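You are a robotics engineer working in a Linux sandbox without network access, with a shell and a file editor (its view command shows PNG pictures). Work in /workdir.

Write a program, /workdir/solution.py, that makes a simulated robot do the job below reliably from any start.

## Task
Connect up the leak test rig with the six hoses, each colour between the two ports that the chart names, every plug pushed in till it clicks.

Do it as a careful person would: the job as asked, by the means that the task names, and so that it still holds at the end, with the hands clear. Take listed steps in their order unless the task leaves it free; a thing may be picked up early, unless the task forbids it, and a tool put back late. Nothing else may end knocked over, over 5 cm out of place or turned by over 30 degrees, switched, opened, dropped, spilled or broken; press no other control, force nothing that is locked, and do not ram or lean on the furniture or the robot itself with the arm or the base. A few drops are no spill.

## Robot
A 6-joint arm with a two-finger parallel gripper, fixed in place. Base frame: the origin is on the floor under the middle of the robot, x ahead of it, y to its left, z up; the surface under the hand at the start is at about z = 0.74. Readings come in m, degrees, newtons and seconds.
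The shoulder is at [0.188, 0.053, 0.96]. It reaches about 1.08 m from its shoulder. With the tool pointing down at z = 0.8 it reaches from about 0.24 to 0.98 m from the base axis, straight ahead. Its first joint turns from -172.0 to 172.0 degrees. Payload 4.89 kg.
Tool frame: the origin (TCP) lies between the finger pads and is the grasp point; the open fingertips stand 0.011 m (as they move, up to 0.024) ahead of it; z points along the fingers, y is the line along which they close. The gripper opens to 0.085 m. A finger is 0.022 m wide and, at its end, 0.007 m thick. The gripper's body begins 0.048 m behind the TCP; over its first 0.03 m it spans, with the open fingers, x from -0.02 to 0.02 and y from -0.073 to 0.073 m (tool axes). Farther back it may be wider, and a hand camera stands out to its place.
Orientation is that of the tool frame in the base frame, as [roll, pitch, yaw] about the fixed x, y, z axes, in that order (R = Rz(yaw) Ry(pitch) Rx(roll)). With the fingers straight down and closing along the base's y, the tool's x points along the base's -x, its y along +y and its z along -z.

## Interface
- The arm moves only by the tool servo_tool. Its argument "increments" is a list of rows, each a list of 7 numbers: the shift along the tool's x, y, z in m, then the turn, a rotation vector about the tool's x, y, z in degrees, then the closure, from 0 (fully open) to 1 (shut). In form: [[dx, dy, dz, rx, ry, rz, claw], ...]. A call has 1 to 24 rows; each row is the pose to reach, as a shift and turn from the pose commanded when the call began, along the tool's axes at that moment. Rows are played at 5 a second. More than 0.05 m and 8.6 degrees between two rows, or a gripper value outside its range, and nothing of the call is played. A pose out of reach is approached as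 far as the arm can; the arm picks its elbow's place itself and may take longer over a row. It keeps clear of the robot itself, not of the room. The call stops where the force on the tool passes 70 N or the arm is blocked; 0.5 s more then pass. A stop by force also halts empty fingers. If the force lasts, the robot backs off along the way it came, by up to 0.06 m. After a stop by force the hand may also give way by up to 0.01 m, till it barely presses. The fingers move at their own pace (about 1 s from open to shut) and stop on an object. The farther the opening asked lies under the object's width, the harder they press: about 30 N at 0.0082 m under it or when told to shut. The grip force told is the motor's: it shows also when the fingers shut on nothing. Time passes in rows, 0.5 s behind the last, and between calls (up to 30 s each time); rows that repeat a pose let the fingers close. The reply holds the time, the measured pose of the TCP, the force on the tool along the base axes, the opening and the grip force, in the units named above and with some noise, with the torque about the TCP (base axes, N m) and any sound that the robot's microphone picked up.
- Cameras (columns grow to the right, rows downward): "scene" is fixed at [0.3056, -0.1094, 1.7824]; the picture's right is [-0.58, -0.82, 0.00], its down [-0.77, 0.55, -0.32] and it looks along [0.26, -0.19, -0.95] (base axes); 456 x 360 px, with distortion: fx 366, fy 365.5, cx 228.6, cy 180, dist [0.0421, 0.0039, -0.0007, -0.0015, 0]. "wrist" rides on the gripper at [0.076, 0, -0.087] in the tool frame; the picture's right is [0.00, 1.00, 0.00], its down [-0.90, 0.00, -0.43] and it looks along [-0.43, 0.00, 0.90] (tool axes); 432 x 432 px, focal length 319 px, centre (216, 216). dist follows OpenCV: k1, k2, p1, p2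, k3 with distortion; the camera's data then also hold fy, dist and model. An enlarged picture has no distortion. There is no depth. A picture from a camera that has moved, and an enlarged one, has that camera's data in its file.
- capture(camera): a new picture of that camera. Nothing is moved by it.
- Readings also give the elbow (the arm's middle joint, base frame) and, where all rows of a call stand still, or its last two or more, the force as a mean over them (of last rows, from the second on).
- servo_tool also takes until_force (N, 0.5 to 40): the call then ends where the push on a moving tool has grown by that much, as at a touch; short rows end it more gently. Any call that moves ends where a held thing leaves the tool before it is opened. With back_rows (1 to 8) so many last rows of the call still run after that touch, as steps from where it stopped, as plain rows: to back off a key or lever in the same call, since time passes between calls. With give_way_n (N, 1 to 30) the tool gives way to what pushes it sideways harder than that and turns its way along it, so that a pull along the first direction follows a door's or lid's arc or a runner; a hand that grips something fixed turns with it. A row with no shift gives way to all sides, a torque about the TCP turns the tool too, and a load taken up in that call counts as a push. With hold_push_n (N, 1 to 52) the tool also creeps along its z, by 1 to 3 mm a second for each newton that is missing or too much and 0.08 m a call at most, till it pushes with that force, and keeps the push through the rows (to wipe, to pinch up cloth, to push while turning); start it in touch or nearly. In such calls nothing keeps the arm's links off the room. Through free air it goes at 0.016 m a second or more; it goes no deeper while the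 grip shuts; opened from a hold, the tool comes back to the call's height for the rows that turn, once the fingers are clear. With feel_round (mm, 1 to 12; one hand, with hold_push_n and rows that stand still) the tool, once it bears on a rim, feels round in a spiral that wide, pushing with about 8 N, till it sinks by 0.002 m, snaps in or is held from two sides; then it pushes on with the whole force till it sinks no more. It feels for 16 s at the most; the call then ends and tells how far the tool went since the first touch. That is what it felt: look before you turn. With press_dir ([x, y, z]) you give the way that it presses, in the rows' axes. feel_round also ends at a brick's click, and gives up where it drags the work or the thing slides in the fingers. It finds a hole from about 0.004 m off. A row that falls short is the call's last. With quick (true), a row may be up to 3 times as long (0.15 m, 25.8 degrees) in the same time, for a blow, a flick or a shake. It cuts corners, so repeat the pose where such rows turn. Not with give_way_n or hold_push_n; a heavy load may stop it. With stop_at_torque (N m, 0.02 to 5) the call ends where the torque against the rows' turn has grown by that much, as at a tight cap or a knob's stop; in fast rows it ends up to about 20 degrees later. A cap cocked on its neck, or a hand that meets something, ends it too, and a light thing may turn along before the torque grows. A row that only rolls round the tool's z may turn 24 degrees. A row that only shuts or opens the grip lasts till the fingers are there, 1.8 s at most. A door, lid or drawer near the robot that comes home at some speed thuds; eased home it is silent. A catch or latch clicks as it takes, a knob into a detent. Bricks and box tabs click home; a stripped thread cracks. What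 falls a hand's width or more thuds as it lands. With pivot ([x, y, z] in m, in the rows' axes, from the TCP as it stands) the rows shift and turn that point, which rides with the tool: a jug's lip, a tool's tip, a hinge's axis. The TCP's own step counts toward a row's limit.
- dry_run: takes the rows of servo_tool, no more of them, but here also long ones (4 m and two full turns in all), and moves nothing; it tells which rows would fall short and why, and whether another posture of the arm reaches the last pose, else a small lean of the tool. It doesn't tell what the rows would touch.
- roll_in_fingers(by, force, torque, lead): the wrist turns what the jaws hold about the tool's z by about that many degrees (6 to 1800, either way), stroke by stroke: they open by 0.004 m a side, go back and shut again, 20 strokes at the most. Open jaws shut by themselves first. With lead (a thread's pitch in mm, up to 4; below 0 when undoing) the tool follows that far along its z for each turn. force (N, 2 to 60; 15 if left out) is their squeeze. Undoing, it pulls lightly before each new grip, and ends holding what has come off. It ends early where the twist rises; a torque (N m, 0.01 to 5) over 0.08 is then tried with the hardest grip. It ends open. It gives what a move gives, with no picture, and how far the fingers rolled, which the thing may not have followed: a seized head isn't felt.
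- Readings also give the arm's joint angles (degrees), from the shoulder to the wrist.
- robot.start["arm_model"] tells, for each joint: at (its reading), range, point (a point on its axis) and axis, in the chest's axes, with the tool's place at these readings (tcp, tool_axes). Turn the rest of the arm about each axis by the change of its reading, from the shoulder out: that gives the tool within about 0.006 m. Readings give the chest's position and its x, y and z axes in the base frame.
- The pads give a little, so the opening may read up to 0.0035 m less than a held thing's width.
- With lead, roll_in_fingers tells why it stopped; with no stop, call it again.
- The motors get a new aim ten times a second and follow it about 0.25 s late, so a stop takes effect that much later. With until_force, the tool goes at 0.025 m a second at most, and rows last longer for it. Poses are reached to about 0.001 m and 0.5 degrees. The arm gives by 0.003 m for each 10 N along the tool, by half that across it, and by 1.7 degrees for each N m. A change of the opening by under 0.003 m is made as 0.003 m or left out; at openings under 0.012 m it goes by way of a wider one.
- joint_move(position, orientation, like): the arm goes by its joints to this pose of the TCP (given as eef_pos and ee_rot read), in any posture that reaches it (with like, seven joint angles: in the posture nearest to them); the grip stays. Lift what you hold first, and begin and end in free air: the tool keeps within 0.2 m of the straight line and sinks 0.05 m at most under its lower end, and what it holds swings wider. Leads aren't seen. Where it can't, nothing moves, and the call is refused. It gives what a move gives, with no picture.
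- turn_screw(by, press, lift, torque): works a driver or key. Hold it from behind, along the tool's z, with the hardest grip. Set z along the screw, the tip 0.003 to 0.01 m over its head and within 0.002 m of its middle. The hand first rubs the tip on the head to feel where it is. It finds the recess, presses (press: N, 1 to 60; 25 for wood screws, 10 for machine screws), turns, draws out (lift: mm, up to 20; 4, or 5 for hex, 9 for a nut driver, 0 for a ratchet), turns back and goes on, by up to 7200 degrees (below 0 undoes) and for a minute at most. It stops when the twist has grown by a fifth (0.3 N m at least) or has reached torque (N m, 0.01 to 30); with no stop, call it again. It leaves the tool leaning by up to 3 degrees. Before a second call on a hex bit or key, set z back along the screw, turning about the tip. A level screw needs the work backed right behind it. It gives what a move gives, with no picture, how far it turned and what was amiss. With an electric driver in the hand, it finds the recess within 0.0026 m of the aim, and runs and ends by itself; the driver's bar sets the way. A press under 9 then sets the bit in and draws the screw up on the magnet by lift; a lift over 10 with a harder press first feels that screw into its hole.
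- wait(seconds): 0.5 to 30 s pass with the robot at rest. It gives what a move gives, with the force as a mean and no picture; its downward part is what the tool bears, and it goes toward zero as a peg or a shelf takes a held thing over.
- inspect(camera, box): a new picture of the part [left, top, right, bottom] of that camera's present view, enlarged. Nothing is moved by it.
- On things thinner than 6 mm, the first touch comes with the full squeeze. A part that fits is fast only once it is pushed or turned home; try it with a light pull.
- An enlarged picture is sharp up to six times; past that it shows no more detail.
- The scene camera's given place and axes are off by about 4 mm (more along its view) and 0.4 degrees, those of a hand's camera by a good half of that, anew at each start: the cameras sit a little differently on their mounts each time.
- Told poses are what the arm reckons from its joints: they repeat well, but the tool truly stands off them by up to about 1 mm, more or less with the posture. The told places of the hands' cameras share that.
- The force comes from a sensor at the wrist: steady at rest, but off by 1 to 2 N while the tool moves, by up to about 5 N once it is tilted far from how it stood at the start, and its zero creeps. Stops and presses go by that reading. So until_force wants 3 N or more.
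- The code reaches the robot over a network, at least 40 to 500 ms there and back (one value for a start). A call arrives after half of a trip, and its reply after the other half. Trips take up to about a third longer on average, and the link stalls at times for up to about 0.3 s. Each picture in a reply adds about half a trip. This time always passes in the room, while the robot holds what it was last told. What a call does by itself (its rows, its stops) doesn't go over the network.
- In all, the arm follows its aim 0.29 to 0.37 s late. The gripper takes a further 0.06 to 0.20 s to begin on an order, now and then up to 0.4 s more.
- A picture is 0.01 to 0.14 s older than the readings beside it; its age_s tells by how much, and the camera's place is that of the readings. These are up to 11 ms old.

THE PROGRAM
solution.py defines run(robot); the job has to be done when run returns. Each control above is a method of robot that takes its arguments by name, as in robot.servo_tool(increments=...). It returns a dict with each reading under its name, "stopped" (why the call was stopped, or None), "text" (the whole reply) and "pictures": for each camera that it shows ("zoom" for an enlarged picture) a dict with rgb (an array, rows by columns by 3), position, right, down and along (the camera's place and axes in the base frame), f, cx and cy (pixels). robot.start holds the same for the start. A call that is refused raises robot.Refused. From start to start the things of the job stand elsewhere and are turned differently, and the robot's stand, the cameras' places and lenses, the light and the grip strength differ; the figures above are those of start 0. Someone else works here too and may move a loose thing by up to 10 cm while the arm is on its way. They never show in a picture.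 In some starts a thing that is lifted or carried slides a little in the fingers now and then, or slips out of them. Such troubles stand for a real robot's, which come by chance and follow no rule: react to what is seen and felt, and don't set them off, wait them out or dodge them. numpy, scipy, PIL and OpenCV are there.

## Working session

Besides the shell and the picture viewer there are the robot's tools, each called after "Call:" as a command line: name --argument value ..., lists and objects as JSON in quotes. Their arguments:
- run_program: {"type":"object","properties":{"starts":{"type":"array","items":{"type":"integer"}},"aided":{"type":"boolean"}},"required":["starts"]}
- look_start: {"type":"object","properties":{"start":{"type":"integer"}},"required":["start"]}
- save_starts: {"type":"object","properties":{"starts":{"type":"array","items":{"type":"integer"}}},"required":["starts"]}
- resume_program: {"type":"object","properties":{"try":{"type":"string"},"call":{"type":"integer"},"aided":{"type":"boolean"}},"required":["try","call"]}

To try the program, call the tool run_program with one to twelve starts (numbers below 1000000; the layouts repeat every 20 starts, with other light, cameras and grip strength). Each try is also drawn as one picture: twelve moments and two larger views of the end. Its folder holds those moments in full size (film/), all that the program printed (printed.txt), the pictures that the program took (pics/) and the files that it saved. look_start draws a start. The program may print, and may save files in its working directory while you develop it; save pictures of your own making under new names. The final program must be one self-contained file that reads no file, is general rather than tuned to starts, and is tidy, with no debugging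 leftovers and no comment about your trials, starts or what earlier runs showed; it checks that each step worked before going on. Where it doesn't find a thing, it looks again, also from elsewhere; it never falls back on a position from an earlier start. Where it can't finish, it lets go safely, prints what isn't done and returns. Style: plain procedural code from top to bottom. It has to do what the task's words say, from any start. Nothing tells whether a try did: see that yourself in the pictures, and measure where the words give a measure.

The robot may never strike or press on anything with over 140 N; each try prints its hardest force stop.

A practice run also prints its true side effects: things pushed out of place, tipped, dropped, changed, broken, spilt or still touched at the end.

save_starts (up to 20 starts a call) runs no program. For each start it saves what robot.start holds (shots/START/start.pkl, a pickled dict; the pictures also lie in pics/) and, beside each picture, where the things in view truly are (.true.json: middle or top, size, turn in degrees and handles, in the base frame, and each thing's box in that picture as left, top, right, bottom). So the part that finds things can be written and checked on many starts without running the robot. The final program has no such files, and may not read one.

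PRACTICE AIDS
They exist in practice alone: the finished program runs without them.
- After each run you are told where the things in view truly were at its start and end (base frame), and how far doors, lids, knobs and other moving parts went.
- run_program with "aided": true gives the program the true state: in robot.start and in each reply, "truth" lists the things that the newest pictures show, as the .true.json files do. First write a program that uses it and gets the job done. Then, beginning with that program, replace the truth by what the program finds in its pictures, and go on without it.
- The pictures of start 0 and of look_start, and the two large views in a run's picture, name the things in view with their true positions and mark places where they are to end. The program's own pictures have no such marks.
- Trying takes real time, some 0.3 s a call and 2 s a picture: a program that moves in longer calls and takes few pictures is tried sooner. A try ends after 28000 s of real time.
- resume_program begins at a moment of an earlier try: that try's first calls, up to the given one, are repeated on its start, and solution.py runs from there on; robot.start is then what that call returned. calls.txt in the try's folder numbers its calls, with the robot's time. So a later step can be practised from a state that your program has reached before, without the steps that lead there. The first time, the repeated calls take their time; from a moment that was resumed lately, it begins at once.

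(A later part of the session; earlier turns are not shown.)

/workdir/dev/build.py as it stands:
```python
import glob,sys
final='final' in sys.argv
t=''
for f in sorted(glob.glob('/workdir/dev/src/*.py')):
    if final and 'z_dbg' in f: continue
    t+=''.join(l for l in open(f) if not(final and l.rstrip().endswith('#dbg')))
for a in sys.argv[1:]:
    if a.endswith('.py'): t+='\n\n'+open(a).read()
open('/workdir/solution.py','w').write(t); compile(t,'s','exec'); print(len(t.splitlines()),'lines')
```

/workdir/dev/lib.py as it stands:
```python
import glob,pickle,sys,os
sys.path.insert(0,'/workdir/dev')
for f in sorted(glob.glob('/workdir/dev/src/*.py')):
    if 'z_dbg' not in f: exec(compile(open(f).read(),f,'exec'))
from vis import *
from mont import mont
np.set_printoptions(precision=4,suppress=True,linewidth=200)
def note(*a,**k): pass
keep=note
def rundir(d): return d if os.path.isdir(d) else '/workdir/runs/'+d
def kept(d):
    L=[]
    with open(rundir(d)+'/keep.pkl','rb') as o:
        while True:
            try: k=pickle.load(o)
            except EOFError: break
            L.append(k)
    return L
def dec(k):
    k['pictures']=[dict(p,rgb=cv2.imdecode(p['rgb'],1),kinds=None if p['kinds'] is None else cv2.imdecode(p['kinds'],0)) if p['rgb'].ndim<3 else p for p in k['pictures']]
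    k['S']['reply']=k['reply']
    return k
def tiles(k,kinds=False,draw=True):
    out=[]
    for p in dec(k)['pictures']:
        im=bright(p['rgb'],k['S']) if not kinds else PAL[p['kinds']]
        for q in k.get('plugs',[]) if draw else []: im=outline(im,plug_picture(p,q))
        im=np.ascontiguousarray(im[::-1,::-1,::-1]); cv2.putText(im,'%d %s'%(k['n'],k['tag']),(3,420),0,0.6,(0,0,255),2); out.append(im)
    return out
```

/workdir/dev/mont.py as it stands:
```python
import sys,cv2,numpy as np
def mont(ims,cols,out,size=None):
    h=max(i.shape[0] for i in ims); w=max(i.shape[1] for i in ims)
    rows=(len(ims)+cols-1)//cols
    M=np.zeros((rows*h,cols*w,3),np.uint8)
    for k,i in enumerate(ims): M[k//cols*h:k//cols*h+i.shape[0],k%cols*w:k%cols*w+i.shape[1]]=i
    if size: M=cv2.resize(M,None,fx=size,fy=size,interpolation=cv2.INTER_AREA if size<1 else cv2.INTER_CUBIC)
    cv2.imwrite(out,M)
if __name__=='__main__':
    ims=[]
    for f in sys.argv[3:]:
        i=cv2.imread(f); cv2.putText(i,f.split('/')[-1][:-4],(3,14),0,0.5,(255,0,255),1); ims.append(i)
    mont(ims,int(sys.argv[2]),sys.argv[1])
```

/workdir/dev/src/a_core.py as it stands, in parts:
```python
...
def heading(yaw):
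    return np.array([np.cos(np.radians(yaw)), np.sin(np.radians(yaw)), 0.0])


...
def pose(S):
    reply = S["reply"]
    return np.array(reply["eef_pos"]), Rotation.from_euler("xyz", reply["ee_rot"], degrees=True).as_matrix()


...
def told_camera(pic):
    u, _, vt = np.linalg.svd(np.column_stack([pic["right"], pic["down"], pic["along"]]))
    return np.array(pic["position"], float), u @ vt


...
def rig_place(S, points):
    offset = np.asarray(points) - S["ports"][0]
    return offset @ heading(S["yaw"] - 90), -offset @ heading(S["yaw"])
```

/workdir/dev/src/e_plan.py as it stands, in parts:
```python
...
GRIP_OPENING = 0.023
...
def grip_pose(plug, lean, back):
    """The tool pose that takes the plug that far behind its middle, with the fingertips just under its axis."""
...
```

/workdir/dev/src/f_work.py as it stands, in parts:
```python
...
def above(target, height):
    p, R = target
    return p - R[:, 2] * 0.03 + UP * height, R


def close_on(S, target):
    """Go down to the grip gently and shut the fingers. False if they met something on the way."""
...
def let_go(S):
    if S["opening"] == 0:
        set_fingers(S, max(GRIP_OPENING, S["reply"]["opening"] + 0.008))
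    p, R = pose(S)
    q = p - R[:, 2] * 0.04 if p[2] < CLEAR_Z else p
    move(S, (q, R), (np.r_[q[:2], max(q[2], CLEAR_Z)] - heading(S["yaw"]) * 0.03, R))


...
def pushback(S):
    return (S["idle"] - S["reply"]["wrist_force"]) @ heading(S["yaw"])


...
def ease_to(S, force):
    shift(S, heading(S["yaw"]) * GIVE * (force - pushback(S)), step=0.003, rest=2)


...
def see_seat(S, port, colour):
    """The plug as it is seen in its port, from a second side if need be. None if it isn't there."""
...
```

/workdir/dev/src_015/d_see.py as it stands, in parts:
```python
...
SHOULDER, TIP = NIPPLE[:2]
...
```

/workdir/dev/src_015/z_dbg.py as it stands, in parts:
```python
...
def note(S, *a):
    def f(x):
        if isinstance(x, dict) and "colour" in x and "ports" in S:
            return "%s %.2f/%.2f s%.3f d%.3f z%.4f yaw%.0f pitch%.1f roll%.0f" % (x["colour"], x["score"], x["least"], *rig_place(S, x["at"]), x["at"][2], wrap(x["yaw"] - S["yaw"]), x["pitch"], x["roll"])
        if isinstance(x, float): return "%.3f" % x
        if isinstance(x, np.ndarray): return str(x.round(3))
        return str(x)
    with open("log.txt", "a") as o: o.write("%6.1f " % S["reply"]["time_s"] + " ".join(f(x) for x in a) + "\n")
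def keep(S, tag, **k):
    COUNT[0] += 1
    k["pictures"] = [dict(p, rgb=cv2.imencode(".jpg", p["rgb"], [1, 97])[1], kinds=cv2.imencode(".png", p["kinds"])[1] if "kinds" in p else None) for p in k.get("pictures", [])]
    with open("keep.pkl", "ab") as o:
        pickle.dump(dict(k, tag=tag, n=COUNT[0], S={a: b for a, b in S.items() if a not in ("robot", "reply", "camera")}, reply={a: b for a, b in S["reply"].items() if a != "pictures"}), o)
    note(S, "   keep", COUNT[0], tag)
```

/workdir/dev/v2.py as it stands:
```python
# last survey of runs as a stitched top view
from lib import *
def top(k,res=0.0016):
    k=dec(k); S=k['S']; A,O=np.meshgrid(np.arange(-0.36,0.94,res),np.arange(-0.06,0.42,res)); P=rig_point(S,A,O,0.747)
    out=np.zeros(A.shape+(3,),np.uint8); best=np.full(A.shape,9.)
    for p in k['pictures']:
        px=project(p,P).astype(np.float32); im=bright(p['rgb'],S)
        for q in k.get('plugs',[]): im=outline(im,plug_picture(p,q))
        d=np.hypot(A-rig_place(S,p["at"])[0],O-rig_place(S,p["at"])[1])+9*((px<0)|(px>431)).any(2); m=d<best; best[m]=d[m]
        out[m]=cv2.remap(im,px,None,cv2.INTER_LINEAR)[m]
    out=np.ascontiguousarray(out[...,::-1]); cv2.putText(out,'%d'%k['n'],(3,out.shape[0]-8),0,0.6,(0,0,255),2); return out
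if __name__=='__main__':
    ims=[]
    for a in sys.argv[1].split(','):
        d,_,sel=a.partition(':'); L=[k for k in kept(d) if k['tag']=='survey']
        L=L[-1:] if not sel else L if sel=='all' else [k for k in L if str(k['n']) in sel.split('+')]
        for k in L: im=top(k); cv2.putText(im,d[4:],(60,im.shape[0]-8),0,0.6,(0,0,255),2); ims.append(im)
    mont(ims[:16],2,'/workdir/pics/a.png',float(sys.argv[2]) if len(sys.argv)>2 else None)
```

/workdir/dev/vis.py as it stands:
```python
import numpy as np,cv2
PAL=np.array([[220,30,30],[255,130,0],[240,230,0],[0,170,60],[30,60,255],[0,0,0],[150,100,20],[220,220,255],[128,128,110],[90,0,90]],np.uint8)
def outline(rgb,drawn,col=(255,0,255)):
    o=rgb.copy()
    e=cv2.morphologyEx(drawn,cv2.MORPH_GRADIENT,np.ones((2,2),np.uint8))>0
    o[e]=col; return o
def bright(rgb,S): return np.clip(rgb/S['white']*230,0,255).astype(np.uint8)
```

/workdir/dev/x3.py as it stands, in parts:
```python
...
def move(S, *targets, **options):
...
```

```bash
cd /workdir/dev; R=018_start20,018_start21,018_start23,018_start25,018_start26,018_start37; python3 sm.py $R -f | cut -c1-260; grep -il "blocked\|leant" /workdir/runs/018*/*.txt; python3 v2.py $R 0.9
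```

```text
== 018_start20
adjust 49 0.433 [ 0.536 -0.636 -0.649 0.29 1.75 3.748] [0.722 0.02 0.781] 0.049 0.538
names 0 3 8 10 4 1 7 5 2 6 11 9 min -0.67 margin 1.77 white 217.0 218.0 221.0
#22 park green: 0.91/0.91 s0.251 d0.138 z0.7475 yaw-24 pitch-1.0 roll0 c0.00 c0.00 PARK [-0.15 0.02] INJECT [-0.15 0.03] 0.12 !thud
#34 park blue: 0.93/0.93 s-0.079 d0.100 z0.7475 yaw30 pitch-0.5 roll2 c0.00 c0.00 PARK [-0.16 0.27] !stop:4: the held thing left the too
#37 free blue: DRAG [-0.05 0.152] [-0.046 0.292]
#41 connect red: 0.89/0.88 s0.032 d0.063 z0.7475 yaw17 pitch0.0 roll2 c0.00 c0.00 LAND 0 [0.02 0.18] INJECT [0.02 0.18] 0.34 !thud FAILED
#54 connect yellow: 0.91/0.90 s0.307 d0.073 z0.7473 yaw24 pitch-1.0 roll0 c0.00 c0.00 LAND 1 [0.08 0.18] INJECT [0.31 0.08] 0.05 FAILED
#57 connect yellow: 0.90/0.89 s0.307 d0.074 z0.7485 yaw23 pitch-0.5 roll-2 c0.00 c0.00 LAND 1 [0.16 0.2 ] INJECT [0.16 0.21] 0.15 !thud FAILED
#75 connect blue: 0.85/0.79 s0.238 d0.122 z0.7475 yaw-60 pitch-1.0 roll14 c0.00 c0.00 INJECT [0.23 0.13] 0.06 FAILED
#78 connect blue: 0.91/0.90 s0.212 d0.059 z0.7475 yaw-32 pitch-1.0 roll20 c0.31 c0.34 !down23.267 MISSED 
#81 free blue: RELAY  !POP LAND 2 [0.2 0.2] UNHOOK  | h0.79(-2.1,-0.2,-1.7,p5) t-1.2 | h0.81(0.0,0.0,-1.2,p0) S p12.9 pull-3.5
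#89 connect green: 0.86/0.83 s-0.237 d0.040 z0.7460 yaw22 pitch-1.5 roll2 c0.00 c0.00 LAND 5 [0.27 0.18] INJECT [-0.23 0.05] 0.06 FAILED
#92 connect green: 0.88/0.88 s-0.238 d0.044 z0.7465 yaw21 pitch-1.0 roll62 c0.00 c0.00 LAND 5 [0.35 0.2 ] INJECT [-0.24 0.12] 0.27 !thud FAILED
#95 connect green: 0.84/0.84 s-0.225 d0.149 z0.7460 yaw-31 pitch-2.5 roll4 c0.00 c0.00 LAND 5 [0.25 0.1 ] INJECT [-0.23 0.16] 0.08 FAILED
#98 connect green: 0.85/0.84 s-0.236 d0.144 z0.7463 yaw-26 pitch-2.0 roll6 c0.00 c0.00 LAND 5 [0.27 0.18] INJECT [0.27 0.19] 0.26 !thud FAILED
#119 connect orange: 0.86/0.81 s0.526 d0.126 z0.7480 yaw-62 pitch0.5 roll12 c0.00 c0.00 !stop:3: the held thing left the too FAILED
seats 0.88/2.0 0.93/2.0 0.88/1.5 0.88/2.5 0.91/3.5 0.92/1.5 0.79/1.5 0.75/1.5 0.89/1.5 0.88/1.5 0.92/1.5 0.88/1.5
== 018_start21
adjust 48 0.757 [-0.772 2.898 -5.265 3.704 2.847 2.445] [0.354 0.806 0.78 ] 44.996 0.538
names 0 3 8 10 4 1 7 5 2 6 11 9 min -0.74 margin 1.64 white 215.0 221.0 219.0
#25 free black: DRAG [0.632 0.079] [0.638 0.139]
#26 connect black: 0.94/0.93 s0.654 d0.061 z0.7460 yaw24 pitch0.0 roll6 c0.42 c0.24 LAND 11 [0.52 0.18] INJECT [0.66 0.11] 0.19 !thud FAILED
#57 connect green: 0.85/0.85 s0.194 d0.160 z0.7465 yaw75 pitch-1.5 roll-4 c0.00 c0.00 !thud !stop:6: the held thing left the too FAILED
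#73 connect blue: 0.81/0.79 s0.168 d0.118 z0.7472 yaw58 pitch-1.0 roll-12 c0.02 c0.00 INJECT [0.1 0.07] 0.09 | h-0.43(10.8,2.0,-0.8,p-26) FAILED
#77 free blue: DRAG [0.22 0.092] [0.209 0.191]
#93 connect red: 0.90/0.88 s0.456 d0.285 z0.7467 yaw-17 pitch0.5 roll0 c0.00 c0.00 LAND 3 [0.13 0.18] !thud !stop:1: the held thing left the too FAILED
#96 connect red: 0.90/0.89 s0.456 d0.282 z0.7467 yaw-7 pitch-0.5 roll2 c0.00 c0.00 LAND 3 [0.05 0.2 ] INJECT [0.45 0.29] 0.23 !thud FAILED
#104 connect red: 0.79/0.78 s0.009 d0.120 z0.7475 yaw60 pitch0.5 roll44 c0.00 c0.00 INJECT [0.02 0.13] 0.08 FAILED
#107 connect red: 0.91/0.91 s0.016 d0.083 z0.7480 yaw45 pitch-0.5 roll-14 c0.00 c0.00 INJECT [0. 0.06] 0.07 | h-0.44(15.7,-2.0,-0.9,p-28) noring FAILED
#111 free red: DRAG [0.082 0.148] [0.101 0.205]
#112 free red: RELAY  !POP LAND 3 [0.05 0.2 ] UNHOOK  INJECT [0.27 0.21] 0.34 !thud FAILED
#113 connect red: 0.92/0.91 s0.291 d0.242 z0.7470 yaw42 pitch0.0 roll2 c0.00 c0.00 LAND 3 [0.13 0.18] INJECT [0.15 0.07] 0.09 | h-0.42(15.1,-3.0,-0.4,p-28) noring FAILED
#117 connect red: 0.87/0.86 s0.134 d0.065 z0.7510 yaw19 pitch-11.0 roll46 c0.04 c0.01 LAND 3 [0.05 0.2 ] INJECT [0.15 0.07] 0.07 | h-0.38(12.4,-2.5,-0.8,p-28) noring FAILED
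#126 connect red: 0.87/0.84 s0.041 d0.075 z0.7478 yaw36 pitch-0.5 roll42 c0.33 c0.31 INJECT [0.05 0.08] 0.08 FAILED
#129 free red: DRAG [0.097 0.105] [0.032 0.181]
#130 connect red: 0.66/0.40 s0.047 d0.052 z0.7475 yaw26 pitch1.0 roll36 c0.19 c0.10 !stop:3: the force on the tool chang FAILED
#133 connect red: 0.62/0.32 s0.056 d0.060 z0.7475 yaw30 pitch0.0 roll48 c0.12 cNone MISSED 
#136 connect red: 0.62/0.32 s0.056 d0.060 z0.7475 yaw31 pitch2.0 roll28 c0.11 cNone MISSED 
#139 free red: RELAY  !POP LAND 3 [0.13 0.18] UNHOOK  INJECT [0.25 0.2 ] 0.34 !thud FAILED
seats 0.78/1.5 0.88/3.5 0.85/2.5 0.86/1.5 0.86/1.5 0.86/1.5 0.87/2.0 0.85/1.5 0.77/1.0 0.89/2.0 0.94/1.0 0.93/1.5
== 018_start23
adjust 49 0.358 [-1.268 1.65 3.307 0.287 2.157 -3.082] [ 0.805 -0.355 0.78 ] -44.988 0.538
names 0 3 8 10 4 1 7 5 2 6 11 9 min -0.74 margin 1.62 white 226.0 230.0 240.0
#22 park orange: 0.94/0.92 s0.605 d0.123 z0.7465 yaw4 pitch0.0 roll0 c0.00 c0.00 PARK [0.69 0.19] INJECT [0.69 0.2 ] 0.27 !thud
#28 connect black: 0.92/0.92 s0.494 d0.101 z0.7455 yaw-8 pitch0.5 roll0 c0.00 c0.00 LAND 11 [0.52 0.18] INJECT [0.49 0.11] 0.06 FAILED
#31 connect black: 0.93/0.91 s0.499 d0.103 z0.7458 yaw-9 pitch-0.5 roll-2 c0.00 c0.00 LAND 11 [0.44 0.2 ] INJECT [0.54 0.06] 0.07 | h0.50(14.0,6.4,-0.1,p-21) noring FAILED
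#40 connect black: 0.94/0.93 s0.428 d0.061 z0.7460 yaw31 pitch1.0 roll-4 c0.00 c0.00 INJECT [0.44 0.07] 0.08 FAILED
#58 free red: DRAG [0.128 0.173] [0.062 0.297]
#59 connect green: 0.92/0.92 s0.157 d0.188 z0.7468 yaw-14 pitch-0.5 roll120 c0.00 c0.00 LAND 7 [0.33 0.18] INJECT [0.33 0.16] 0.12 !thud FAILED
#62 connect green: 0.91/0.89 s0.319 d0.149 z0.7460 yaw16 pitch0.0 roll2 c0.00 c0.00 LAND 7 [0.25 0.2 ] INJECT [0.32 0.16] 0.25 !thud FAILED
#65 connect green: 0.90/0.90 s0.327 d0.175 z0.7465 yaw36 pitch1.0 roll2 c0.00 c0.00 LAND 7 [0.35 0.1 ] INJECT [0.33 0.19] 0.18 !thud FAILED
#68 connect green: 0.90/0.87 s0.325 d0.180 z0.7465 yaw40 pitch-1.0 roll0 c0.00 c0.00 LAND 7 [0.33 0.18] INJECT [0.33 0.19] 0.08 FAILED
#71 connect green: 0.90/0.87 s0.335 d0.170 z0.7468 yaw34 pitch0.0 roll0 c0.00 c0.00 LAND 7 [0.25 0.2 ] INJECT [0.34 0.18] 0.29 !thud FAILED
#74 connect green: 0.88/0.88 s0.330 d0.208 z0.7465 yaw50 pitch1.0 roll4 c0.00 c0.00 LAND 7 [0.35 0.1 ] INJECT [0.35 0.09] 0.12 !thud FAILED
#90 free red: DRAG [0.085 0.263] [0.115 0.315]
#91 park red: 0.91/0.90 s0.083 d0.241 z0.7470 yaw25 pitch0.0 roll2 c0.61 MISSED 
#96 park red: 0.90/0.89 s0.083 d0.241 z0.7470 yaw25 pitch1.0 roll0 c0.58 MISSED 
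#98 park red: 0.86/0.83 s0.063 d0.244 z0.7473 yaw6 pitch1.0 roll26 c0.78 MISSED 
#105 connect blue: 0.80/0.77 s0.168 d0.114 z0.7470 yaw56 pitch-3.0 roll-10 c0.00 c0.00 INJECT [0.1 0.07] 0.09 | h-0.23(6.4,5.6,-0.5,p-32) FAILED
#109 free blue: DRAG [0.232 0.058] [0.166 0.133] !down30.4
#110 free blue: RELAY  !POP LAND 6 [0.21 0.2 ] UNHOOK  | h0.72(-1.0,-0.9,-1.0,p1) t0.4 | h0.74(-0.0,-0.5,0.0,p0) S p12.7 pull-2.9
#113 connect blue: 0.80/0.77 s0.158 d0.155 z0.7468 yaw72 pitch-1.0 roll50 c0.04 c0.00 INJECT [0.17 0.16] 0.06 FAILED
#121 park red: 0.90/0.89 s0.083 d0.241 z0.7465 yaw26 pitch1.5 roll0 c0.59 MISSED 
#123 free red: DRAG [0.107 0.289] [0.164 0.31 ]
#137 connect red: 0.92/0.91 s0.673 d0.108 z0.7465 yaw4 pitch2.5 roll4 c0.00 c0.00 LAND 3 [0.13 0.18] INJECT [0.67 0.12] 0.06 FAILED
#140 connect red: 0.91/0.90 s0.667 d0.104 z0.7468 yaw8 pitch2.5 roll2 c0.00 c0.00 LAND 3 [0.05 0.2 ] INJECT [0.34 0.18] 0.34 !thud FAILED
#143 connect red: 0.83/0.80 s0.343 d0.227 z0.7475 yaw47 pitch3.5 roll0 c0.40 c0.41 LAND 3 [0.13 0.18] !thud !stop:8: the held thing left the too FAILED
#146 connect red: 0.86/0.82 s0.375 d0.242 z0.7468 yaw30 pitch2.5 roll0 c0.00 c0.00 LAND 3 [0.05 0.2 ] INJECT [0.38 0.26] 0.09 FAILED
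seats 0.80/1.5 0.89/1.5 0.88/2.0 0.89/1.5 0.93/1.5 0.87/3.0 0.88/2.0 0.86/1.0 0.78/1.5 0.88/2.0 0.93/1.0 0.92/1.5
== 018_start25
adjust 51 0.374 [ 0.343 -2.934 -3.417 0.203 -3.469 -3.095] [0.719 0.169 0.781] -0.003 0.538
names 0 3 8 10 4 1 7 5 2 6 11 9 min -0.91 margin 1.53 white 216.0 217.0 225.0
#25 connect red: 0.90/0.90 s0.062 d0.127 z0.7472 yaw6 pitch-0.5 roll2 c0.00 c0.00 LAND 0 [0.1 0.2] INJECT [0.06 0.14] 0.06 FAILED
#28 connect red: 0.90/0.90 s0.062 d0.129 z0.7475 yaw5 pitch-1.0 roll2 c0.00 c0.00 LAND 0 [0.02 0.18] INJECT [0.06 0.15] 0.34 !thud FAILED
#31 connect red: 0.90/0.89 s0.058 d0.188 z0.7470 yaw-46 pitch0.5 roll2 c0.00 c0.00 LAND 0 [0. 0.1] INJECT [0.02 0.13] 0.34 !thud FAILED
#34 connect red: 0.90/0.89 s0.006 d0.174 z0.7475 yaw-42 pitch0.0 roll0 c0.00 c0.00 LAND 0 [0.02 0.18] INJECT [0. 0.06] 0.07 | h-0.22(7.4,8.0,-0.5,p-32) noring FAILED
#38 connect red: 0.89/0.89 s0.015 d0.058 z0.7470 yaw-18 pitch-1.0 roll0 c0.00 c0.00 LAND 0 [0. 0.1] INJECT [0. 0.11] 0.25 !thud FAILED
#46 connect red: 0.83/0.76 s0.148 d0.156 z0.7475 yaw-72 pitch-1.5 roll74 c0.00 c0.00 INJECT [0.15 0.06] 0.07 | h-0.32(20.0,-3.0,-0.8,p-26) noring FAILED
#50 connect red: 0.91/0.91 s0.117 d0.034 z0.7477 yaw-23 pitch0.5 roll18 c0.00 c0.00 INJECT [0.13 0.06] 0.11 !thud FAILED
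#88 park black: 0.93/0.91 s0.426 d0.112 z0.7460 yaw22 pitch1.0 roll6 c0.00 c0.00 PARK [-0.17 0.02] INJECT [0.43 0.13] 0.15 !thud
#91 park black: 0.91/0.90 s0.488 d0.108 z0.7465 yaw8 pitch0.0 roll4 c0.00 c0.00 PARK [-0.12 0.02] INJECT [0.49 0.15] 0.34 !thud
#100 connect orange: 0.93/0.92 s0.557 d0.042 z0.7475 yaw32 pitch-1.0 roll2 c0.00 c0.00 LAND 8 [0.4 0.18] INJECT [0.56 0.05] 0.06 FAILED
#103 connect orange: 0.92/0.90 s0.555 d0.046 z0.7478 yaw33 pitch-0.5 roll-2 c0.00 c0.00 LAND 8 [0.48 0.2 ] INJECT [0.41 0.11] 0.11 !thud FAILED
#121 connect black: 0.84/0.79 s0.585 d0.129 z0.7470 yaw-62 pitch-2.0 roll76 c0.00 c0.00 INJECT [0.55 0.1 ] 0.11 !thud FAILED
#124 free black: DRAG [0.519 0.058] [0.545 0.155] !down24.9
#125 free black: RELAY  !POP LAND 9 [0.54 0.2 ] UNHOOK  INJECT [0.44 0.08] 0.11 !thud FAILED
#126 connect black: 0.88/0.86 s0.459 d0.067 z0.7470 yaw-16 pitch-2.0 roll76 c0.00 c0.00 LAND 9 [0.44 0.1 ] INJECT [0.44 0.06] 0.07 | h0.12(-1.3,-2.0,0.6,p-4) noring FAILED
#130 connect black: 0.86/0.85 s0.442 d0.057 z0.7468 yaw-14 pitch-5.0 roll16 c0.00 c0.00 LAND 9 [0.46 0.18] INJECT [0.46 0.19] 0.25 !thud FAILED
#133 connect black: 0.91/0.91 s0.473 d0.221 z0.7475 yaw-38 pitch-0.5 roll4 c0.12 c0.11 MISSED 
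#139 connect black: 0.92/0.90 s0.568 d0.126 z0.7460 yaw17 pitch0.5 roll4 c0.00 c0.00 LAND 9 [0.54 0.2 ] INJECT [0.44 0.07] 0.09 | h0.34(11.3,-8.0,0.1,p-10) noring FAILED
#148 free black: DRAG [0.521 0.078] [0.572 0.164]
#149 connect black: 0.92/0.92 s0.601 d0.150 z0.7470 yaw-72 pitch-1.0 roll20 c0.00 c0.00 INJECT [0.57 0.12] 0.11 !thud FAILED
#152 connect black: 0.58/0.31 s0.503 d0.031 z0.7485 yaw-4 pitch1.0 roll-42 c0.09 cNone MISSED 
#155 connect black: 0.56/0.28 s0.504 d0.031 z0.7495 yaw-5 pitch2.5 roll24 cNone MISSED 
#157 free black: RELAY  !POP LAND 9 [0.46 0.18] UNHOOK  INJECT [0.27 0.21] 0.34 !thud FAILED
#158 connect black: 0.90/0.89 s0.234 d0.239 z0.7475 yaw-58 pitch-2.0 roll4 c0.07 c0.05 LAND 9 [0.34 0.2 ] INJECT [0.36 0.18] 0.12 !thud FAILED
seats 0.81/1.5 0.93/1.5 0.90/1.5 0.85/1.5 0.88/1.5 0.90/2.0 0.78/1.5 0.79/1.0 0.87/1.5 0.89/1.0 0.89/3.0 0.88/1.0
== 018_start26
adjust 49 0.347 [-0.171 -0.955 1.033 2.743 2.873 -0.14 ] [0.819 0.07 0.78 ] -0.058 0.538
names 0 3 8 10 4 1 7 5 2 6 11 9 min -0.74 margin 1.77 white 219.0 216.0 200.0
#31 connect red: 0.87/0.86 s0.025 d0.063 z0.7470 yaw0 pitch-0.5 roll2 c0.00 c0.00 LAND 0 [0.02 0.18] INJECT [0.03 0.11] 0.20 !thud FAILED
#67 park black: 0.87/0.86 s0.407 d0.071 z0.7455 yaw-9 pitch1.0 roll4 c0.00 c0.00 PARK [0.1 0.23] INJECT [0.41 0.13] 0.27 !thud
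#88 connect orange: 0.87/0.86 s0.525 d0.120 z0.7470 yaw-58 pitch-1.5 roll12 c0.00 c0.00 INJECT [0.51 0.13] 0.07 FAILED
#96 connect black: 0.88/0.84 s0.097 d0.229 z0.7450 yaw-3 pitch2.0 roll72 c0.00 c0.00 LAND 9 [0.46 0.18] INJECT [0.44 0.07] 0.08 | h0.32(0.1,1.6,0.2,p-25) noring FAILED
#100 connect black: 0.85/0.83 s0.444 d0.054 z0.7448 yaw-10 pitch1.0 roll6 c0.00 c0.00 LAND 9 [0.54 0.2 ] INJECT [0.54 0.21] 0.29 !thud FAILED
#108 free black: DRAG [0.52 0.101] [0.5 0.158]
seats 0.85/1.0 0.93/1.5 0.89/1.0 0.89/1.5 0.90/1.5 0.91/2.0 0.82/1.0 0.81/1.0 0.88/1.5 0.88/1.0 0.90/1.0 0.86/1.0
== 018_start37
adjust 50 0.511 [-3.098 -1.132 4.018 3.028 -3.317 5.27 ] [0.77 0.017 0.781] 0.013 0.538
names 0 3 8 10 4 1 7 5 2 6 11 9 min -0.78 margin 1.54 white 223.0 229.0 223.0
#28 connect red: 0.87/0.86 s0.020 d0.056 z0.7478 yaw14 pitch-0.5 roll2 c0.00 c0.00 LAND 0 [0.02 0.18] INJECT [0.02 0.19] 0.34 !thud FAILED
#41 connect yellow: 0.88/0.88 s0.286 d0.081 z0.7470 yaw-15 pitch-1.0 roll38 c0.00 c0.00 LAND 1 [0.08 0.18] INJECT [0.06 0.09] 0.11 !thud FAILED
#54 park black: 0.89/0.88 s0.392 d0.182 z0.7460 yaw-16 pitch1.0 roll32 c0.47 MISSED 
#56 park black: 0.93/0.92 s0.371 d0.171 z0.7455 yaw-35 pitch0.0 roll2 c0.44 c0.45 MISSED 
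#59 park blue: 0.93/0.91 s-0.064 d0.270 z0.7473 yaw6 pitch0.5 roll4 c0.00 c0.00 PARK [0.1 0.23] INJECT [0.1 0.24] 0.14 !thud
#62 park black: 0.90/0.89 s0.392 d0.182 z0.7458 yaw-16 pitch2.0 roll28 c0.45 MISSED 
#64 free black: DRAG [0.378 0.231] [0.384 0.29 ]
#65 park black: 0.88/0.88 s0.403 d0.242 z0.7458 yaw-17 pitch1.5 roll4 c0.00 c0.00 PARK [-0.03 0.11] INJECT [0.4 0.25] 0.33 !thud
#81 connect green: 0.86/0.83 s-0.239 d0.017 z0.7460 yaw-10 pitch-3.0 roll-58 c0.00 c0.00 LAND 5 [0.27 0.18] INJECT [0.22 0.18] 0.34 !thud FAILED
#94 connect orange: 0.90/0.89 s0.457 d0.145 z0.7470 yaw-2 pitch-0.5 roll-30 c0.00 c0.00 LAND 8 [0.4 0.18] INJECT [0.44 0.16] 0.34 !thud FAILED
#97 connect orange: 0.91/0.90 s0.453 d0.211 z0.7475 yaw-52 pitch-1.0 roll2 c0.00 c0.00 LAND 8 [0.48 0.2 ] INJECT [0.48 0.21] 0.34 !thud FAILED
#100 connect orange: 0.91/0.90 s0.483 d0.252 z0.7460 yaw-47 pitch0.0 roll6 c0.00 c0.00 LAND 8 [0.38 0.1 ] INJECT [0.47 0.26] 0.10 FAILED
#103 connect orange: 0.91/0.89 s0.480 d0.250 z0.7470 yaw-50 pitch-1.0 roll4 c0.00 c0.00 LAND 8 [0.4 0.18] INJECT [0.39 0.1 ] 0.11 FAILED
#119 connect black: 0.91/0.87 s-0.238 d0.041 z0.7450 yaw16 pitch-1.5 roll-2 c0.00 c0.00 LAND 9 [0.46 0.18] INJECT [0.46 0.19] 0.28 !thud FAILED
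#127 connect black: 0.81/0.73 s0.595 d0.155 z0.7478 yaw-74 pitch0.0 roll22 c0.00 c0.00 INJECT [0.54 0.09] 0.12 FAILED
#130 free black: RELAY  !POP LAND 9 [0.46 0.18] UNHOOK  | h0.82(-2.6,-1.2,-0.2,p0) t-1.4 | h0.85(-0.0,-0.8,-1.5,p0) S p13.2 pull-3.4
seats 0.85/1.5 0.91/2.5 0.90/1.5 0.83/1.5 0.90/2.5 0.92/1.5 0.82/2.0 0.80/1.0 0.88/1.0 0.86/1.0 0.88/1.5 0.86/1.0
```

View /workdir/pics/a.png

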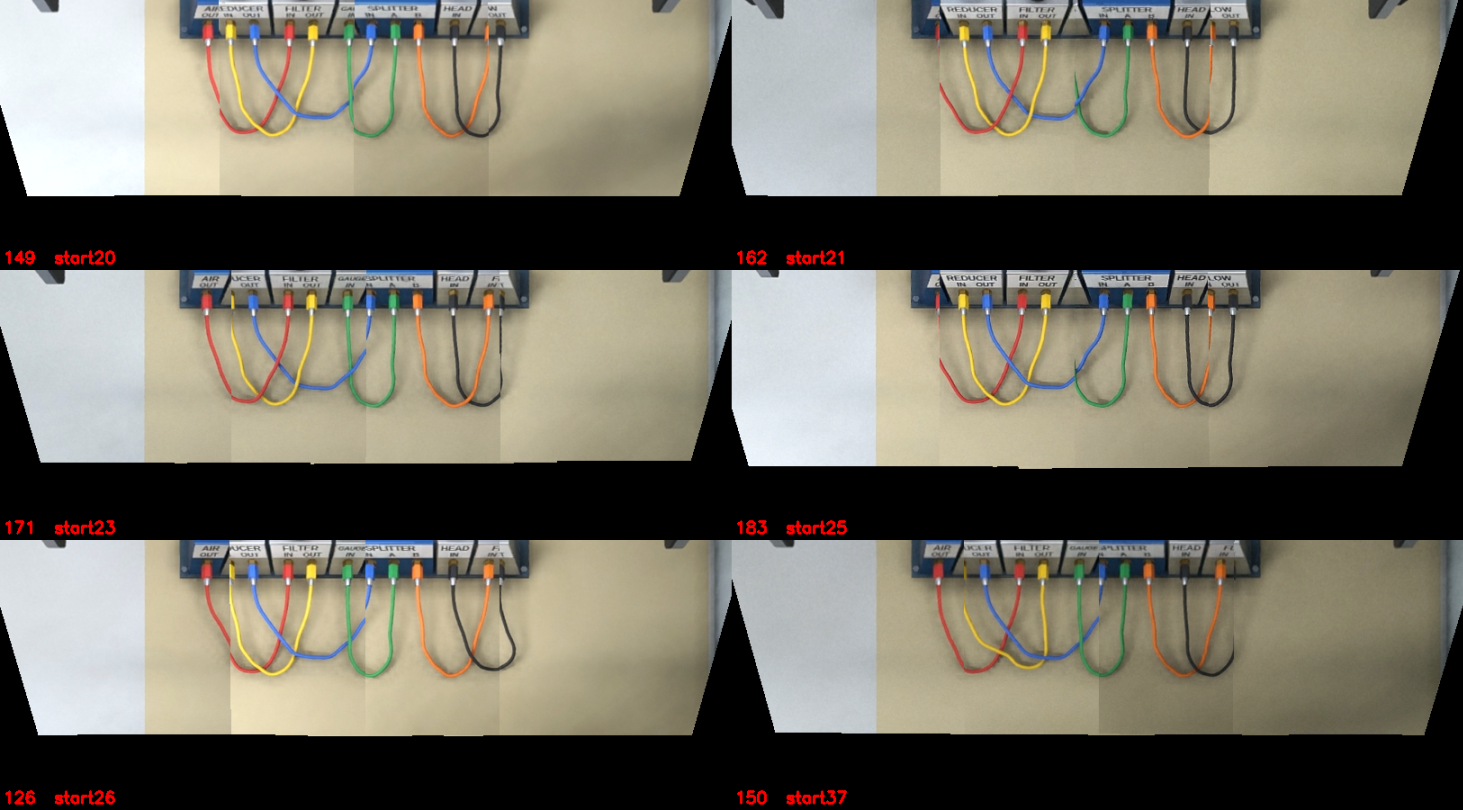

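```bash
cd /workdir/dev; cat > t12.py <<'E'
import re,sys,glob,pickle
from lib import *
for d in sys.argv[1].split(','):
    L=open(f'/workdir/runs/{d}/log.txt').read().splitlines()
    K=kept(d); info={}
    cur=None
    for i,l in enumerate(L):
        w=l.split()
        if w[1]=='keep' and w[3]=='hand2':
            k=K[int(w[2])-1]; cur=int(np.linalg.norm(k['S']['ports']-k['hole'],axis=1).argmin()); info[cur]=''
        if w[1] in('push','pull','ROCK','felt'): info[cur]+=' '+' '.join(w[1:6])[:26]
        if w[1]=='seat' and (float(w[4])>=float(sys.argv[2])): print(d,w[2],w[4],info[int(w[2])])
E
python3 t12.py 018_start20,018_start21,018_start23,018_start25,018_start37 2.5; echo; python3 t12.py 018_start20 0; ls /workdir/runs/018_start20
```

```text
018_start20 3 2.500  push depth 12.2 9.598 [-9. pull 0 -5.6 depth 12.1
018_start20 4 3.500  push depth 13.1 10.099 [-1 pull 0 -4.6 depth 13.0
018_start21 1 3.500  push depth 13.1 14.354 [ pull 0 -3.2 depth 13.1
018_start21 2 2.500  push depth 12.3 9.404 [-5. pull 0 -3.8 depth 12.3
018_start23 5 3.000  push depth 12.8 8.132 [-7. pull 0 -4.8 depth 12.7
018_start25 10 3.000  push depth 12.0 8.300 [-8. pull 0 -4.3 depth 12.4
018_start37 1 2.500  push depth 11.9 8.700 [-8. pull 0 -3.7 depth 12.0
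018_start37 4 2.500  push depth 11.7 8.900 [-8. pull 0 -6.8 depth 12.0

018_start20 0 2.000  push depth 12.8 8.801 [-8. pull 0 -3.4 depth 12.8
018_start20 1 2.000  push depth 13.2 11.999 [-1 pull 0 -3.3 depth 13.1
018_start20 2 1.500  push depth 12.9 13.400 [-1 pull 0 -3.5 depth 12.9
018_start20 3 2.500  push depth 12.2 9.598 [-9. pull 0 -5.6 depth 12.1
018_start20 4 3.500  push depth 13.1 10.099 [-1 pull 0 -4.6 depth 13.0
018_start20 5 1.500  push depth 12.8 11.099 [-1 pull 0 -4.4 depth 12.9
018_start20 6 1.500  push depth 13.1 9.198 [-9. pull 0 -4.0 depth 13.2
018_start20 7 1.500  push depth 12.8 12.801 [-1 pull 0 -3.5 depth 12.7
018_start20 8 1.500  push depth 13.0 10.901 [-1 pull 0 -4.0 depth 12.9
018_start20 9 1.500  push depth 12.6 9.400 [-9. pull 0 -3.3 depth 12.7
018_start20 10 1.500  push depth 13.3 11.398 [-1 pull 0 -2.7 depth 13.2
018_start20 11 1.500  push depth 13.1 10.398 [-1 pull 0 -3.3 depth 13.1
calls.txt
film
film.png
keep.pkl
log.txt
pics
printed.txt
solution.py
```

```bash
cd /workdir/dev; python3 - <<'E'
from lib import *
ims=[]
for d,ports in (('018_start20',(3,4,5)),('018_start21',(1,2,3)),('018_start23',(5,7)),('018_start25',(10,))):
    K=[k for k in kept(d) if k['tag']=='seat']
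    for p in ports: ims+=tiles(K[p],draw=False)
mont(ims,3,'/workdir/pics/a.png',0.9)
E
cat /workdir/runs/018_start20/printed.txt | tail -5; tail -3 /workdir/runs/018_start20/calls.txt | cut -c1-300
```

```text
All six hoses are connected as the chart says.
31 pppppfpccccccccc-fcccccccpccccc
1404 2885.8 s capture
1405 2888.4 s servo_tool
1406 2888.7 s capture
```

View /workdir/pics/a.png

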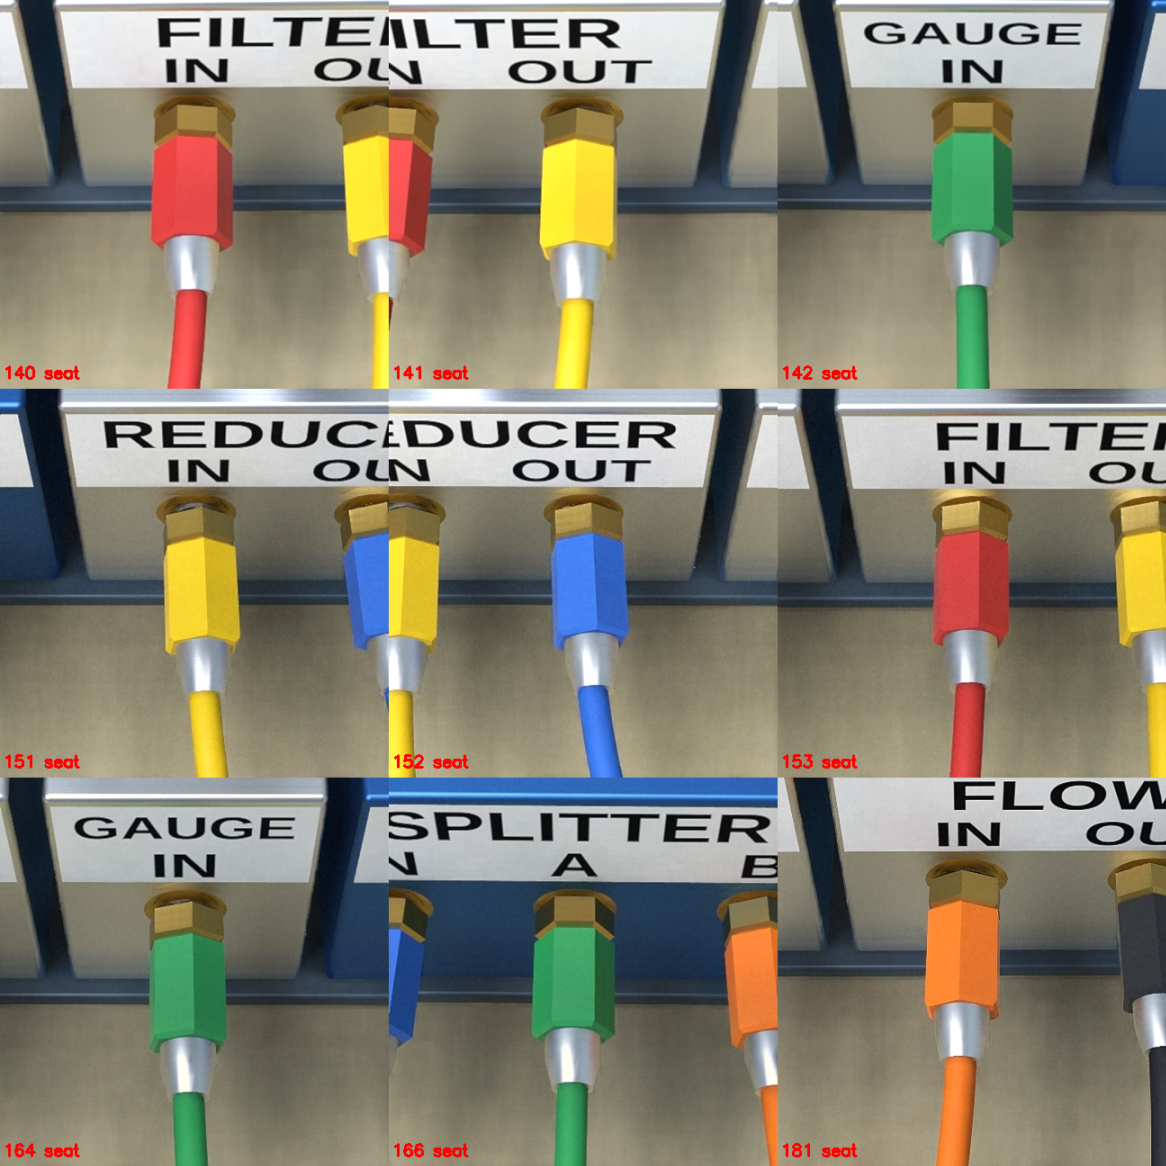

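```bash
cd /workdir/dev; cat x2.py | head -30; grep -n "hand2" /workdir/runs/018_start20/log.txt | head -5; awk '/keep 6[4-9] hand2/{f=1} f{print; n++} n>34{exit}' /workdir/runs/018_start20/log.txt | cut -c1-170
```

```text
def run(robot):
    camera = robot.start["pictures"]["wrist"]
    S = {"robot": robot, "reply": robot.start, "opening": FULL_OPENING, "mount": np.zeros(6), "seated": {}, "failures": {}}
    (p, R), (position, axes) = pose(S), told_camera(camera)
    S["camera"] = dict(camera, at=R.T @ (position - p), axes=R.T @ axes)
    measure_rig(S); S["chart"] = read_chart(S)
    pictures, plugs = survey(S)
    plug=[q for q in plugs if q["colour"]=="blue"]; plug=min(plug,key=lambda q:rig_place(S,q["at"])[0])
    held=pick(S,plug); s0=-0.3
    def spot(a,o,h): return tool_for(held, rig_point(S, s0+a, o, TABLE_Z + h), S["yaw"])
    def where():
        T=[t for t in robot.capture(camera="scene").get("truth",[])+robot.capture(camera="wrist").get("truth",[]) if t["name"]=="blue hose plug"]
        me=held_plug(S,held)["at"]; T=[t for t in T if np.linalg.norm(t["centre"]-me)>0.014]
        if not T: return "(?)"
        t=T[0]; a,o=rig_place(S,np.array(t["centre"])); return "(%.3f,%.3f,h%.3f y%d t%d)"%(a-s0,o,t["centre"][2]-TABLE_Z,wrap(t["yaw"]+90-S["yaw"]),t.get("tilt",0))
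    p,R=pose(S); move(S,(p+UP*0.3,R))
    end=[(0,0.07,0.09),(0,0.02,0.04)]
    for way in ([(0,0.18,0.32),(0,0.18,0.28),(0,0.18,0.24),(0,0.18,0.2),(0,0.18,0.1)],[(0,0.1,0.32),(0,0.1,0.1)],[(0.1,0.2,0.32),(0.1,0.2,0.1)],[(-0.1,0.2,0.32),(-0.1,0.2,0.1)],[(0,0.28,0.32),(0,0.28,0.1)],
                [(0.12,0.15,0.32),(0.12,0.15,0.26)],[(-0.18,0.15,0.32),(-0.18,0.15,0.26)],[(0,0.15,0.32),(0,0.15,0.26)],[(0.06,0.08,0.32),(0.06,0.08,0.26),(0,0.16,0.1)],[(-0.15,0.1,0.32),(-0.15,0.1,0.26),(0,0.18,0.1)],[(0,0.18,0.32),(0,0.18,0.1)]):
        out=[]
        for w in way+end:
            move(S,spot(*w),step=0.015,rest=2); out.append(where())
        note(S,"TRIAL",way," ".join(out[:len(way)]+out[-1:]))
        move(S,spot(0,0.1,0.32))
    move(S,spot(0,0.18,0.32),spot(0,0.18,0.05)); out=[where()]
    for w in [(0,0.25,0.05),(0,0.15,0.08),(0,0.07,0.08),(0.05,0.07,0.08),(0.1,0.07,0.08),(0,0.07,0.08),(-0.05,0.07,0.08),(-0.1,0.07,0.08),(-0.1,0.02,0.04)]:
        move(S,spot(*w),step=0.01,rest=2); out.append(str(w)+where())
    note(S,"TRIAL low"," ".join(out))
    put_down(S)
365: 803.4    keep 48 hand2
425: 902.4    keep 53 hand2
568:1205.9    keep 64 hand2
629:1300.9    keep 69 hand2
699:1432.2    keep 74 hand2
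1205.9    keep 64 hand2
1205.9 hand 0.78 [0.  0.  0.5] -0.000 0.000
1205.9 rings [ 0.221 -0.252]
1208.4    mv 2 {'until_force': 6} [0.6771, -0.0378, 0.8017] [-0.8, 1.0, -0.6] 0.016  
1210.0    mv 3 {} [0.6771, -0.0393, 0.8007] [-0.9, 0.5, -0.9] 0.016  
1211.5    mv 3 {} [0.6792, -0.0392, 0.8007] [-0.8, 0.7, -0.7] 0.016  
1213.0    mv 3 {} [0.6807, -0.0391, 0.8007] [-0.7, 0.2, -0.8] 0.016  
1214.5    mv 3 {} [0.6828, -0.0388, 0.8009] [-1.0, 0.2, -0.9] 0.016  
1216.0    mv 3 {} [0.6844, -0.0386, 0.8006] [-3.8, 2.1, -0.2] 0.016  
1217.5    mv 3 {} [0.6856, -0.0387, 0.8005] [-5.8, 2.3, -0.1] 0.016  
1219.1    mv 3 {} [0.6887, -0.0385, 0.8006] [-4.6, 1.4, -1.0] 0.016  
1220.5    mv 3 {} [0.6892, -0.0386, 0.8007] [-6.8, 1.4, 0.0] 0.016  
1222.1    mv 3 {} [0.69, -0.0387, 0.8008] [-11.2, 1.3, 0.7] 0.016  
1223.6    mv 3 {} [0.691, -0.0385, 0.8011] [-15.9, 0.9, 1.4] 0.016  
1225.2    mv 3 {} [0.6917, -0.0386, 0.8012] [-18.2, 2.1, 1.5] 0.016  
1226.8    mv 3 {} [0.6956, -0.0385, 0.801] [-12.9, 1.5, 0.8] 0.016  snap
1226.8 push depth 13.2 11.999 [-12.    1.    1.7] [-0.06, 0.06, 0.0]
1228.5    mv 4 {} [0.6954, -0.0385, 0.8007] [0.1, 3.0, -2.0] 0.016  
1230.0    mv 3 {} [0.6953, -0.0385, 0.8006] [2.4, 1.7, -1.9] 0.016  
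1230.0 pull 0 -3.3 depth 13.1
1231.5    mv 3 {} [0.6954, -0.0385, 0.8007] [-1.3, 1.0, -0.5] 0.016  
1233.0    mv 2 {} [0.6954, -0.0384, 0.8007] [-1.1, 0.4, -0.6] 0.025  
1235.2    mv 6 {} [0.6552, -0.0393, 0.9397] [-0.7, 0.5, -0.7] 0.025  
1237.5    mv 7 {} [0.5708, 0.1096, 1.049] [-0.3, 0.3, -0.3] 0.085  
1240.4    mv 7 {} [0.5693, -0.1309, 1.0476] [-0.1, 0.7, -0.1] 0.085  
1243.3    mv 7 {} [0.57, -0.3694, 1.0479] [-0.5, 0.3, 0.4] 0.085  
1246.3    mv 7 {} [0.5703, -0.6088, 1.0492] [0.0, 0.3, 0.1] 0.085  
1246.3    keep 65 survey
1246.3 survey orange 0.78(0.563,0.139,30) orange 0.74(0.619,0.108,30) yellow 0.56(0.201,0.118,-60) green 0.41(-0.237,0.041,22) green 0.32(-0.158,0.020,15) blue 0.36(-0.12
1246.3 jobs yellow [] connect:yellow 0.29 free:yellow 1.80
1246.3 CHOSE connect yellow
1257.9    mv 15 {} [0.61, -0.1023, 0.9293] [-0.2, 0.3, -0.5] 0.085  
1260.4    mv 5 {} [0.6095, -0.2619, 0.9307] [-0.3, 0.6, -0.3] 0.085  
1260.4    keep 66 close
1260.4 close yellow 0.87/0.81 s0.202 d0.118 z0.7478 yaw-59 pitch-1.0 roll14
```

```bash
cd /workdir/dev; cat > x4.py <<'E'
def run(robot):
    K=[]
    with open("/workdir/runs/018_start20/keep.pkl","rb") as o:
        while True:
            try: K.append(pickle.load(o))
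            except EOFError: break
    S=dict(K[-1]["S"],robot=robot)
    S["reply"]=robot.wait(seconds=0.5); camera=robot.capture(camera="wrist")["pictures"]["wrist"]
    (p, R), (position, axes) = pose(S), told_camera(camera)
    S["camera"] = dict(camera, at=R.T @ (position - p), axes=R.T @ axes)
    ahead=heading(S["yaw"])
    def gap(port):
        plug=see_seat(S,port,S["seated"][port]); T=robot.capture(camera="wrist").get("truth",[])
        T=[t for t in T if "plug" in t["name"] and np.linalg.norm(np.array(t["centre"])-plug["at"])<0.01]
        note(S,"GAP",port,(rig_place(S,plug["at"])[1]-SHOULDER)*1000,[{k:v for k,v in t.items() if k not in("box","size","name")} for t in T]); return plug
    for port,acts in ((4,(0,)),(4,(6,12,0)),(4,(-3,0)),(4,(-6,0)),(4,(12,0)),(5,(0,)),(5,(-6,0)),(5,(18,0))):
        plug=gap(port); target=grip_pose(plug,15,0.004); S["opening"]=GRIP_OPENING
        move(S,above(target,0.12),above(target,0.03)); move(S,above(target,0.0),rest=3); S["idle"],S["heard"]=np.array(S["reply"]["wrist_force"]),""
        close_on(S,target); p0=pose(S)[0]
        for f in acts:
            for _ in range(3): ease_to(S,f)
            note(S,"ACT",port,f,pushback(S),(pose(S)[0]-p0)@ahead*1000,S["heard"])
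        let_go(S); 
    gap(4); gap(5)
E
python3 build.py x4.py
```

```text
1340 lines
```

Call:
resume_program --try "018_start20" --call 1405 --aided true

```text
start 20: the program ran to its end; ended at 3109 s after 141 calls; force stops 0; side effects: none; picture: runs/019_start20/film.png
truly, at the start (base frame, m): red hose middle [0.57, -0.072, 0.744]; red hose plug middle [0.662, -0.011, 0.747], turned -73.0 degrees; red hose plug middle [0.681, -0.072, 0.747], turned -73.0 degrees; yellow hose middle [0.568, -0.357, 0.744]; yellow hose plug middle [0.653, -0.286, 0.747], turned -67.0 degrees; yellow hose plug middle [0.678, -0.344, 0.747], turned -67.0 degrees; blue hose middle [0.549, 0.024, 0.744]; blue hose plug middle [0.624, 0.105, 0.747], turned -60.0 degrees; blue hose plug middle [0.656, 0.05, 0.747], turned -60.0 degrees; green hose middle [0.504, -0.162, 0.744]; green hose plug middle [0.613, -0.176, 0.747], turned -114.0 degrees; green hose plug middle [0.587, -0.234, 0.747], turned -114.0 degrees; orange hose middle [0.51, -0.62, 0.744]; orange hose plug middle [0.587, -0.541, 0.747], turned -61.0 degrees; orange hose plug middle [0.617, -0.597, 0.747], turned -61.0 degrees; black hose middle [0.58, -0.486, 0.744]
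truly, at the end (base frame, m): red hose middle [0.607, -0.057, 0.765]; red hose plug middle [0.707, -0.134, 0.78], turned -91.0 degrees; yellow hose middle [0.606, -0.103, 0.766]; yellow hose plug middle [0.707, -0.172, 0.779], turned -92.0 degrees; blue hose middle [0.615, -0.182, 0.77]; blue hose plug middle [0.707, -0.077, 0.78], turned -88.0 degrees; blue hose plug middle [0.707, -0.288, 0.78], turned -91.0 degrees; green hose middle [0.604, -0.278, 0.766]; green hose plug middle [0.707, -0.231, 0.78], turned -90.0 degrees; green hose plug middle [0.708, -0.327, 0.78], turned -90.0 degrees; orange hose middle [0.606, -0.421, 0.763]; orange hose plug middle [0.708, -0.365, 0.78], turned -90.0 degrees; orange hose plug middle [0.708, -0.481, 0.78], turned -90.0 degrees; black hose middle [0.604, -0.469, 0.767]; black hose plug middle [0.708, -0.423, 0.78], turned -90.0 degrees; black hose plug middle [0.708, -0.519, 0.78], turned -91.0 degrees
```

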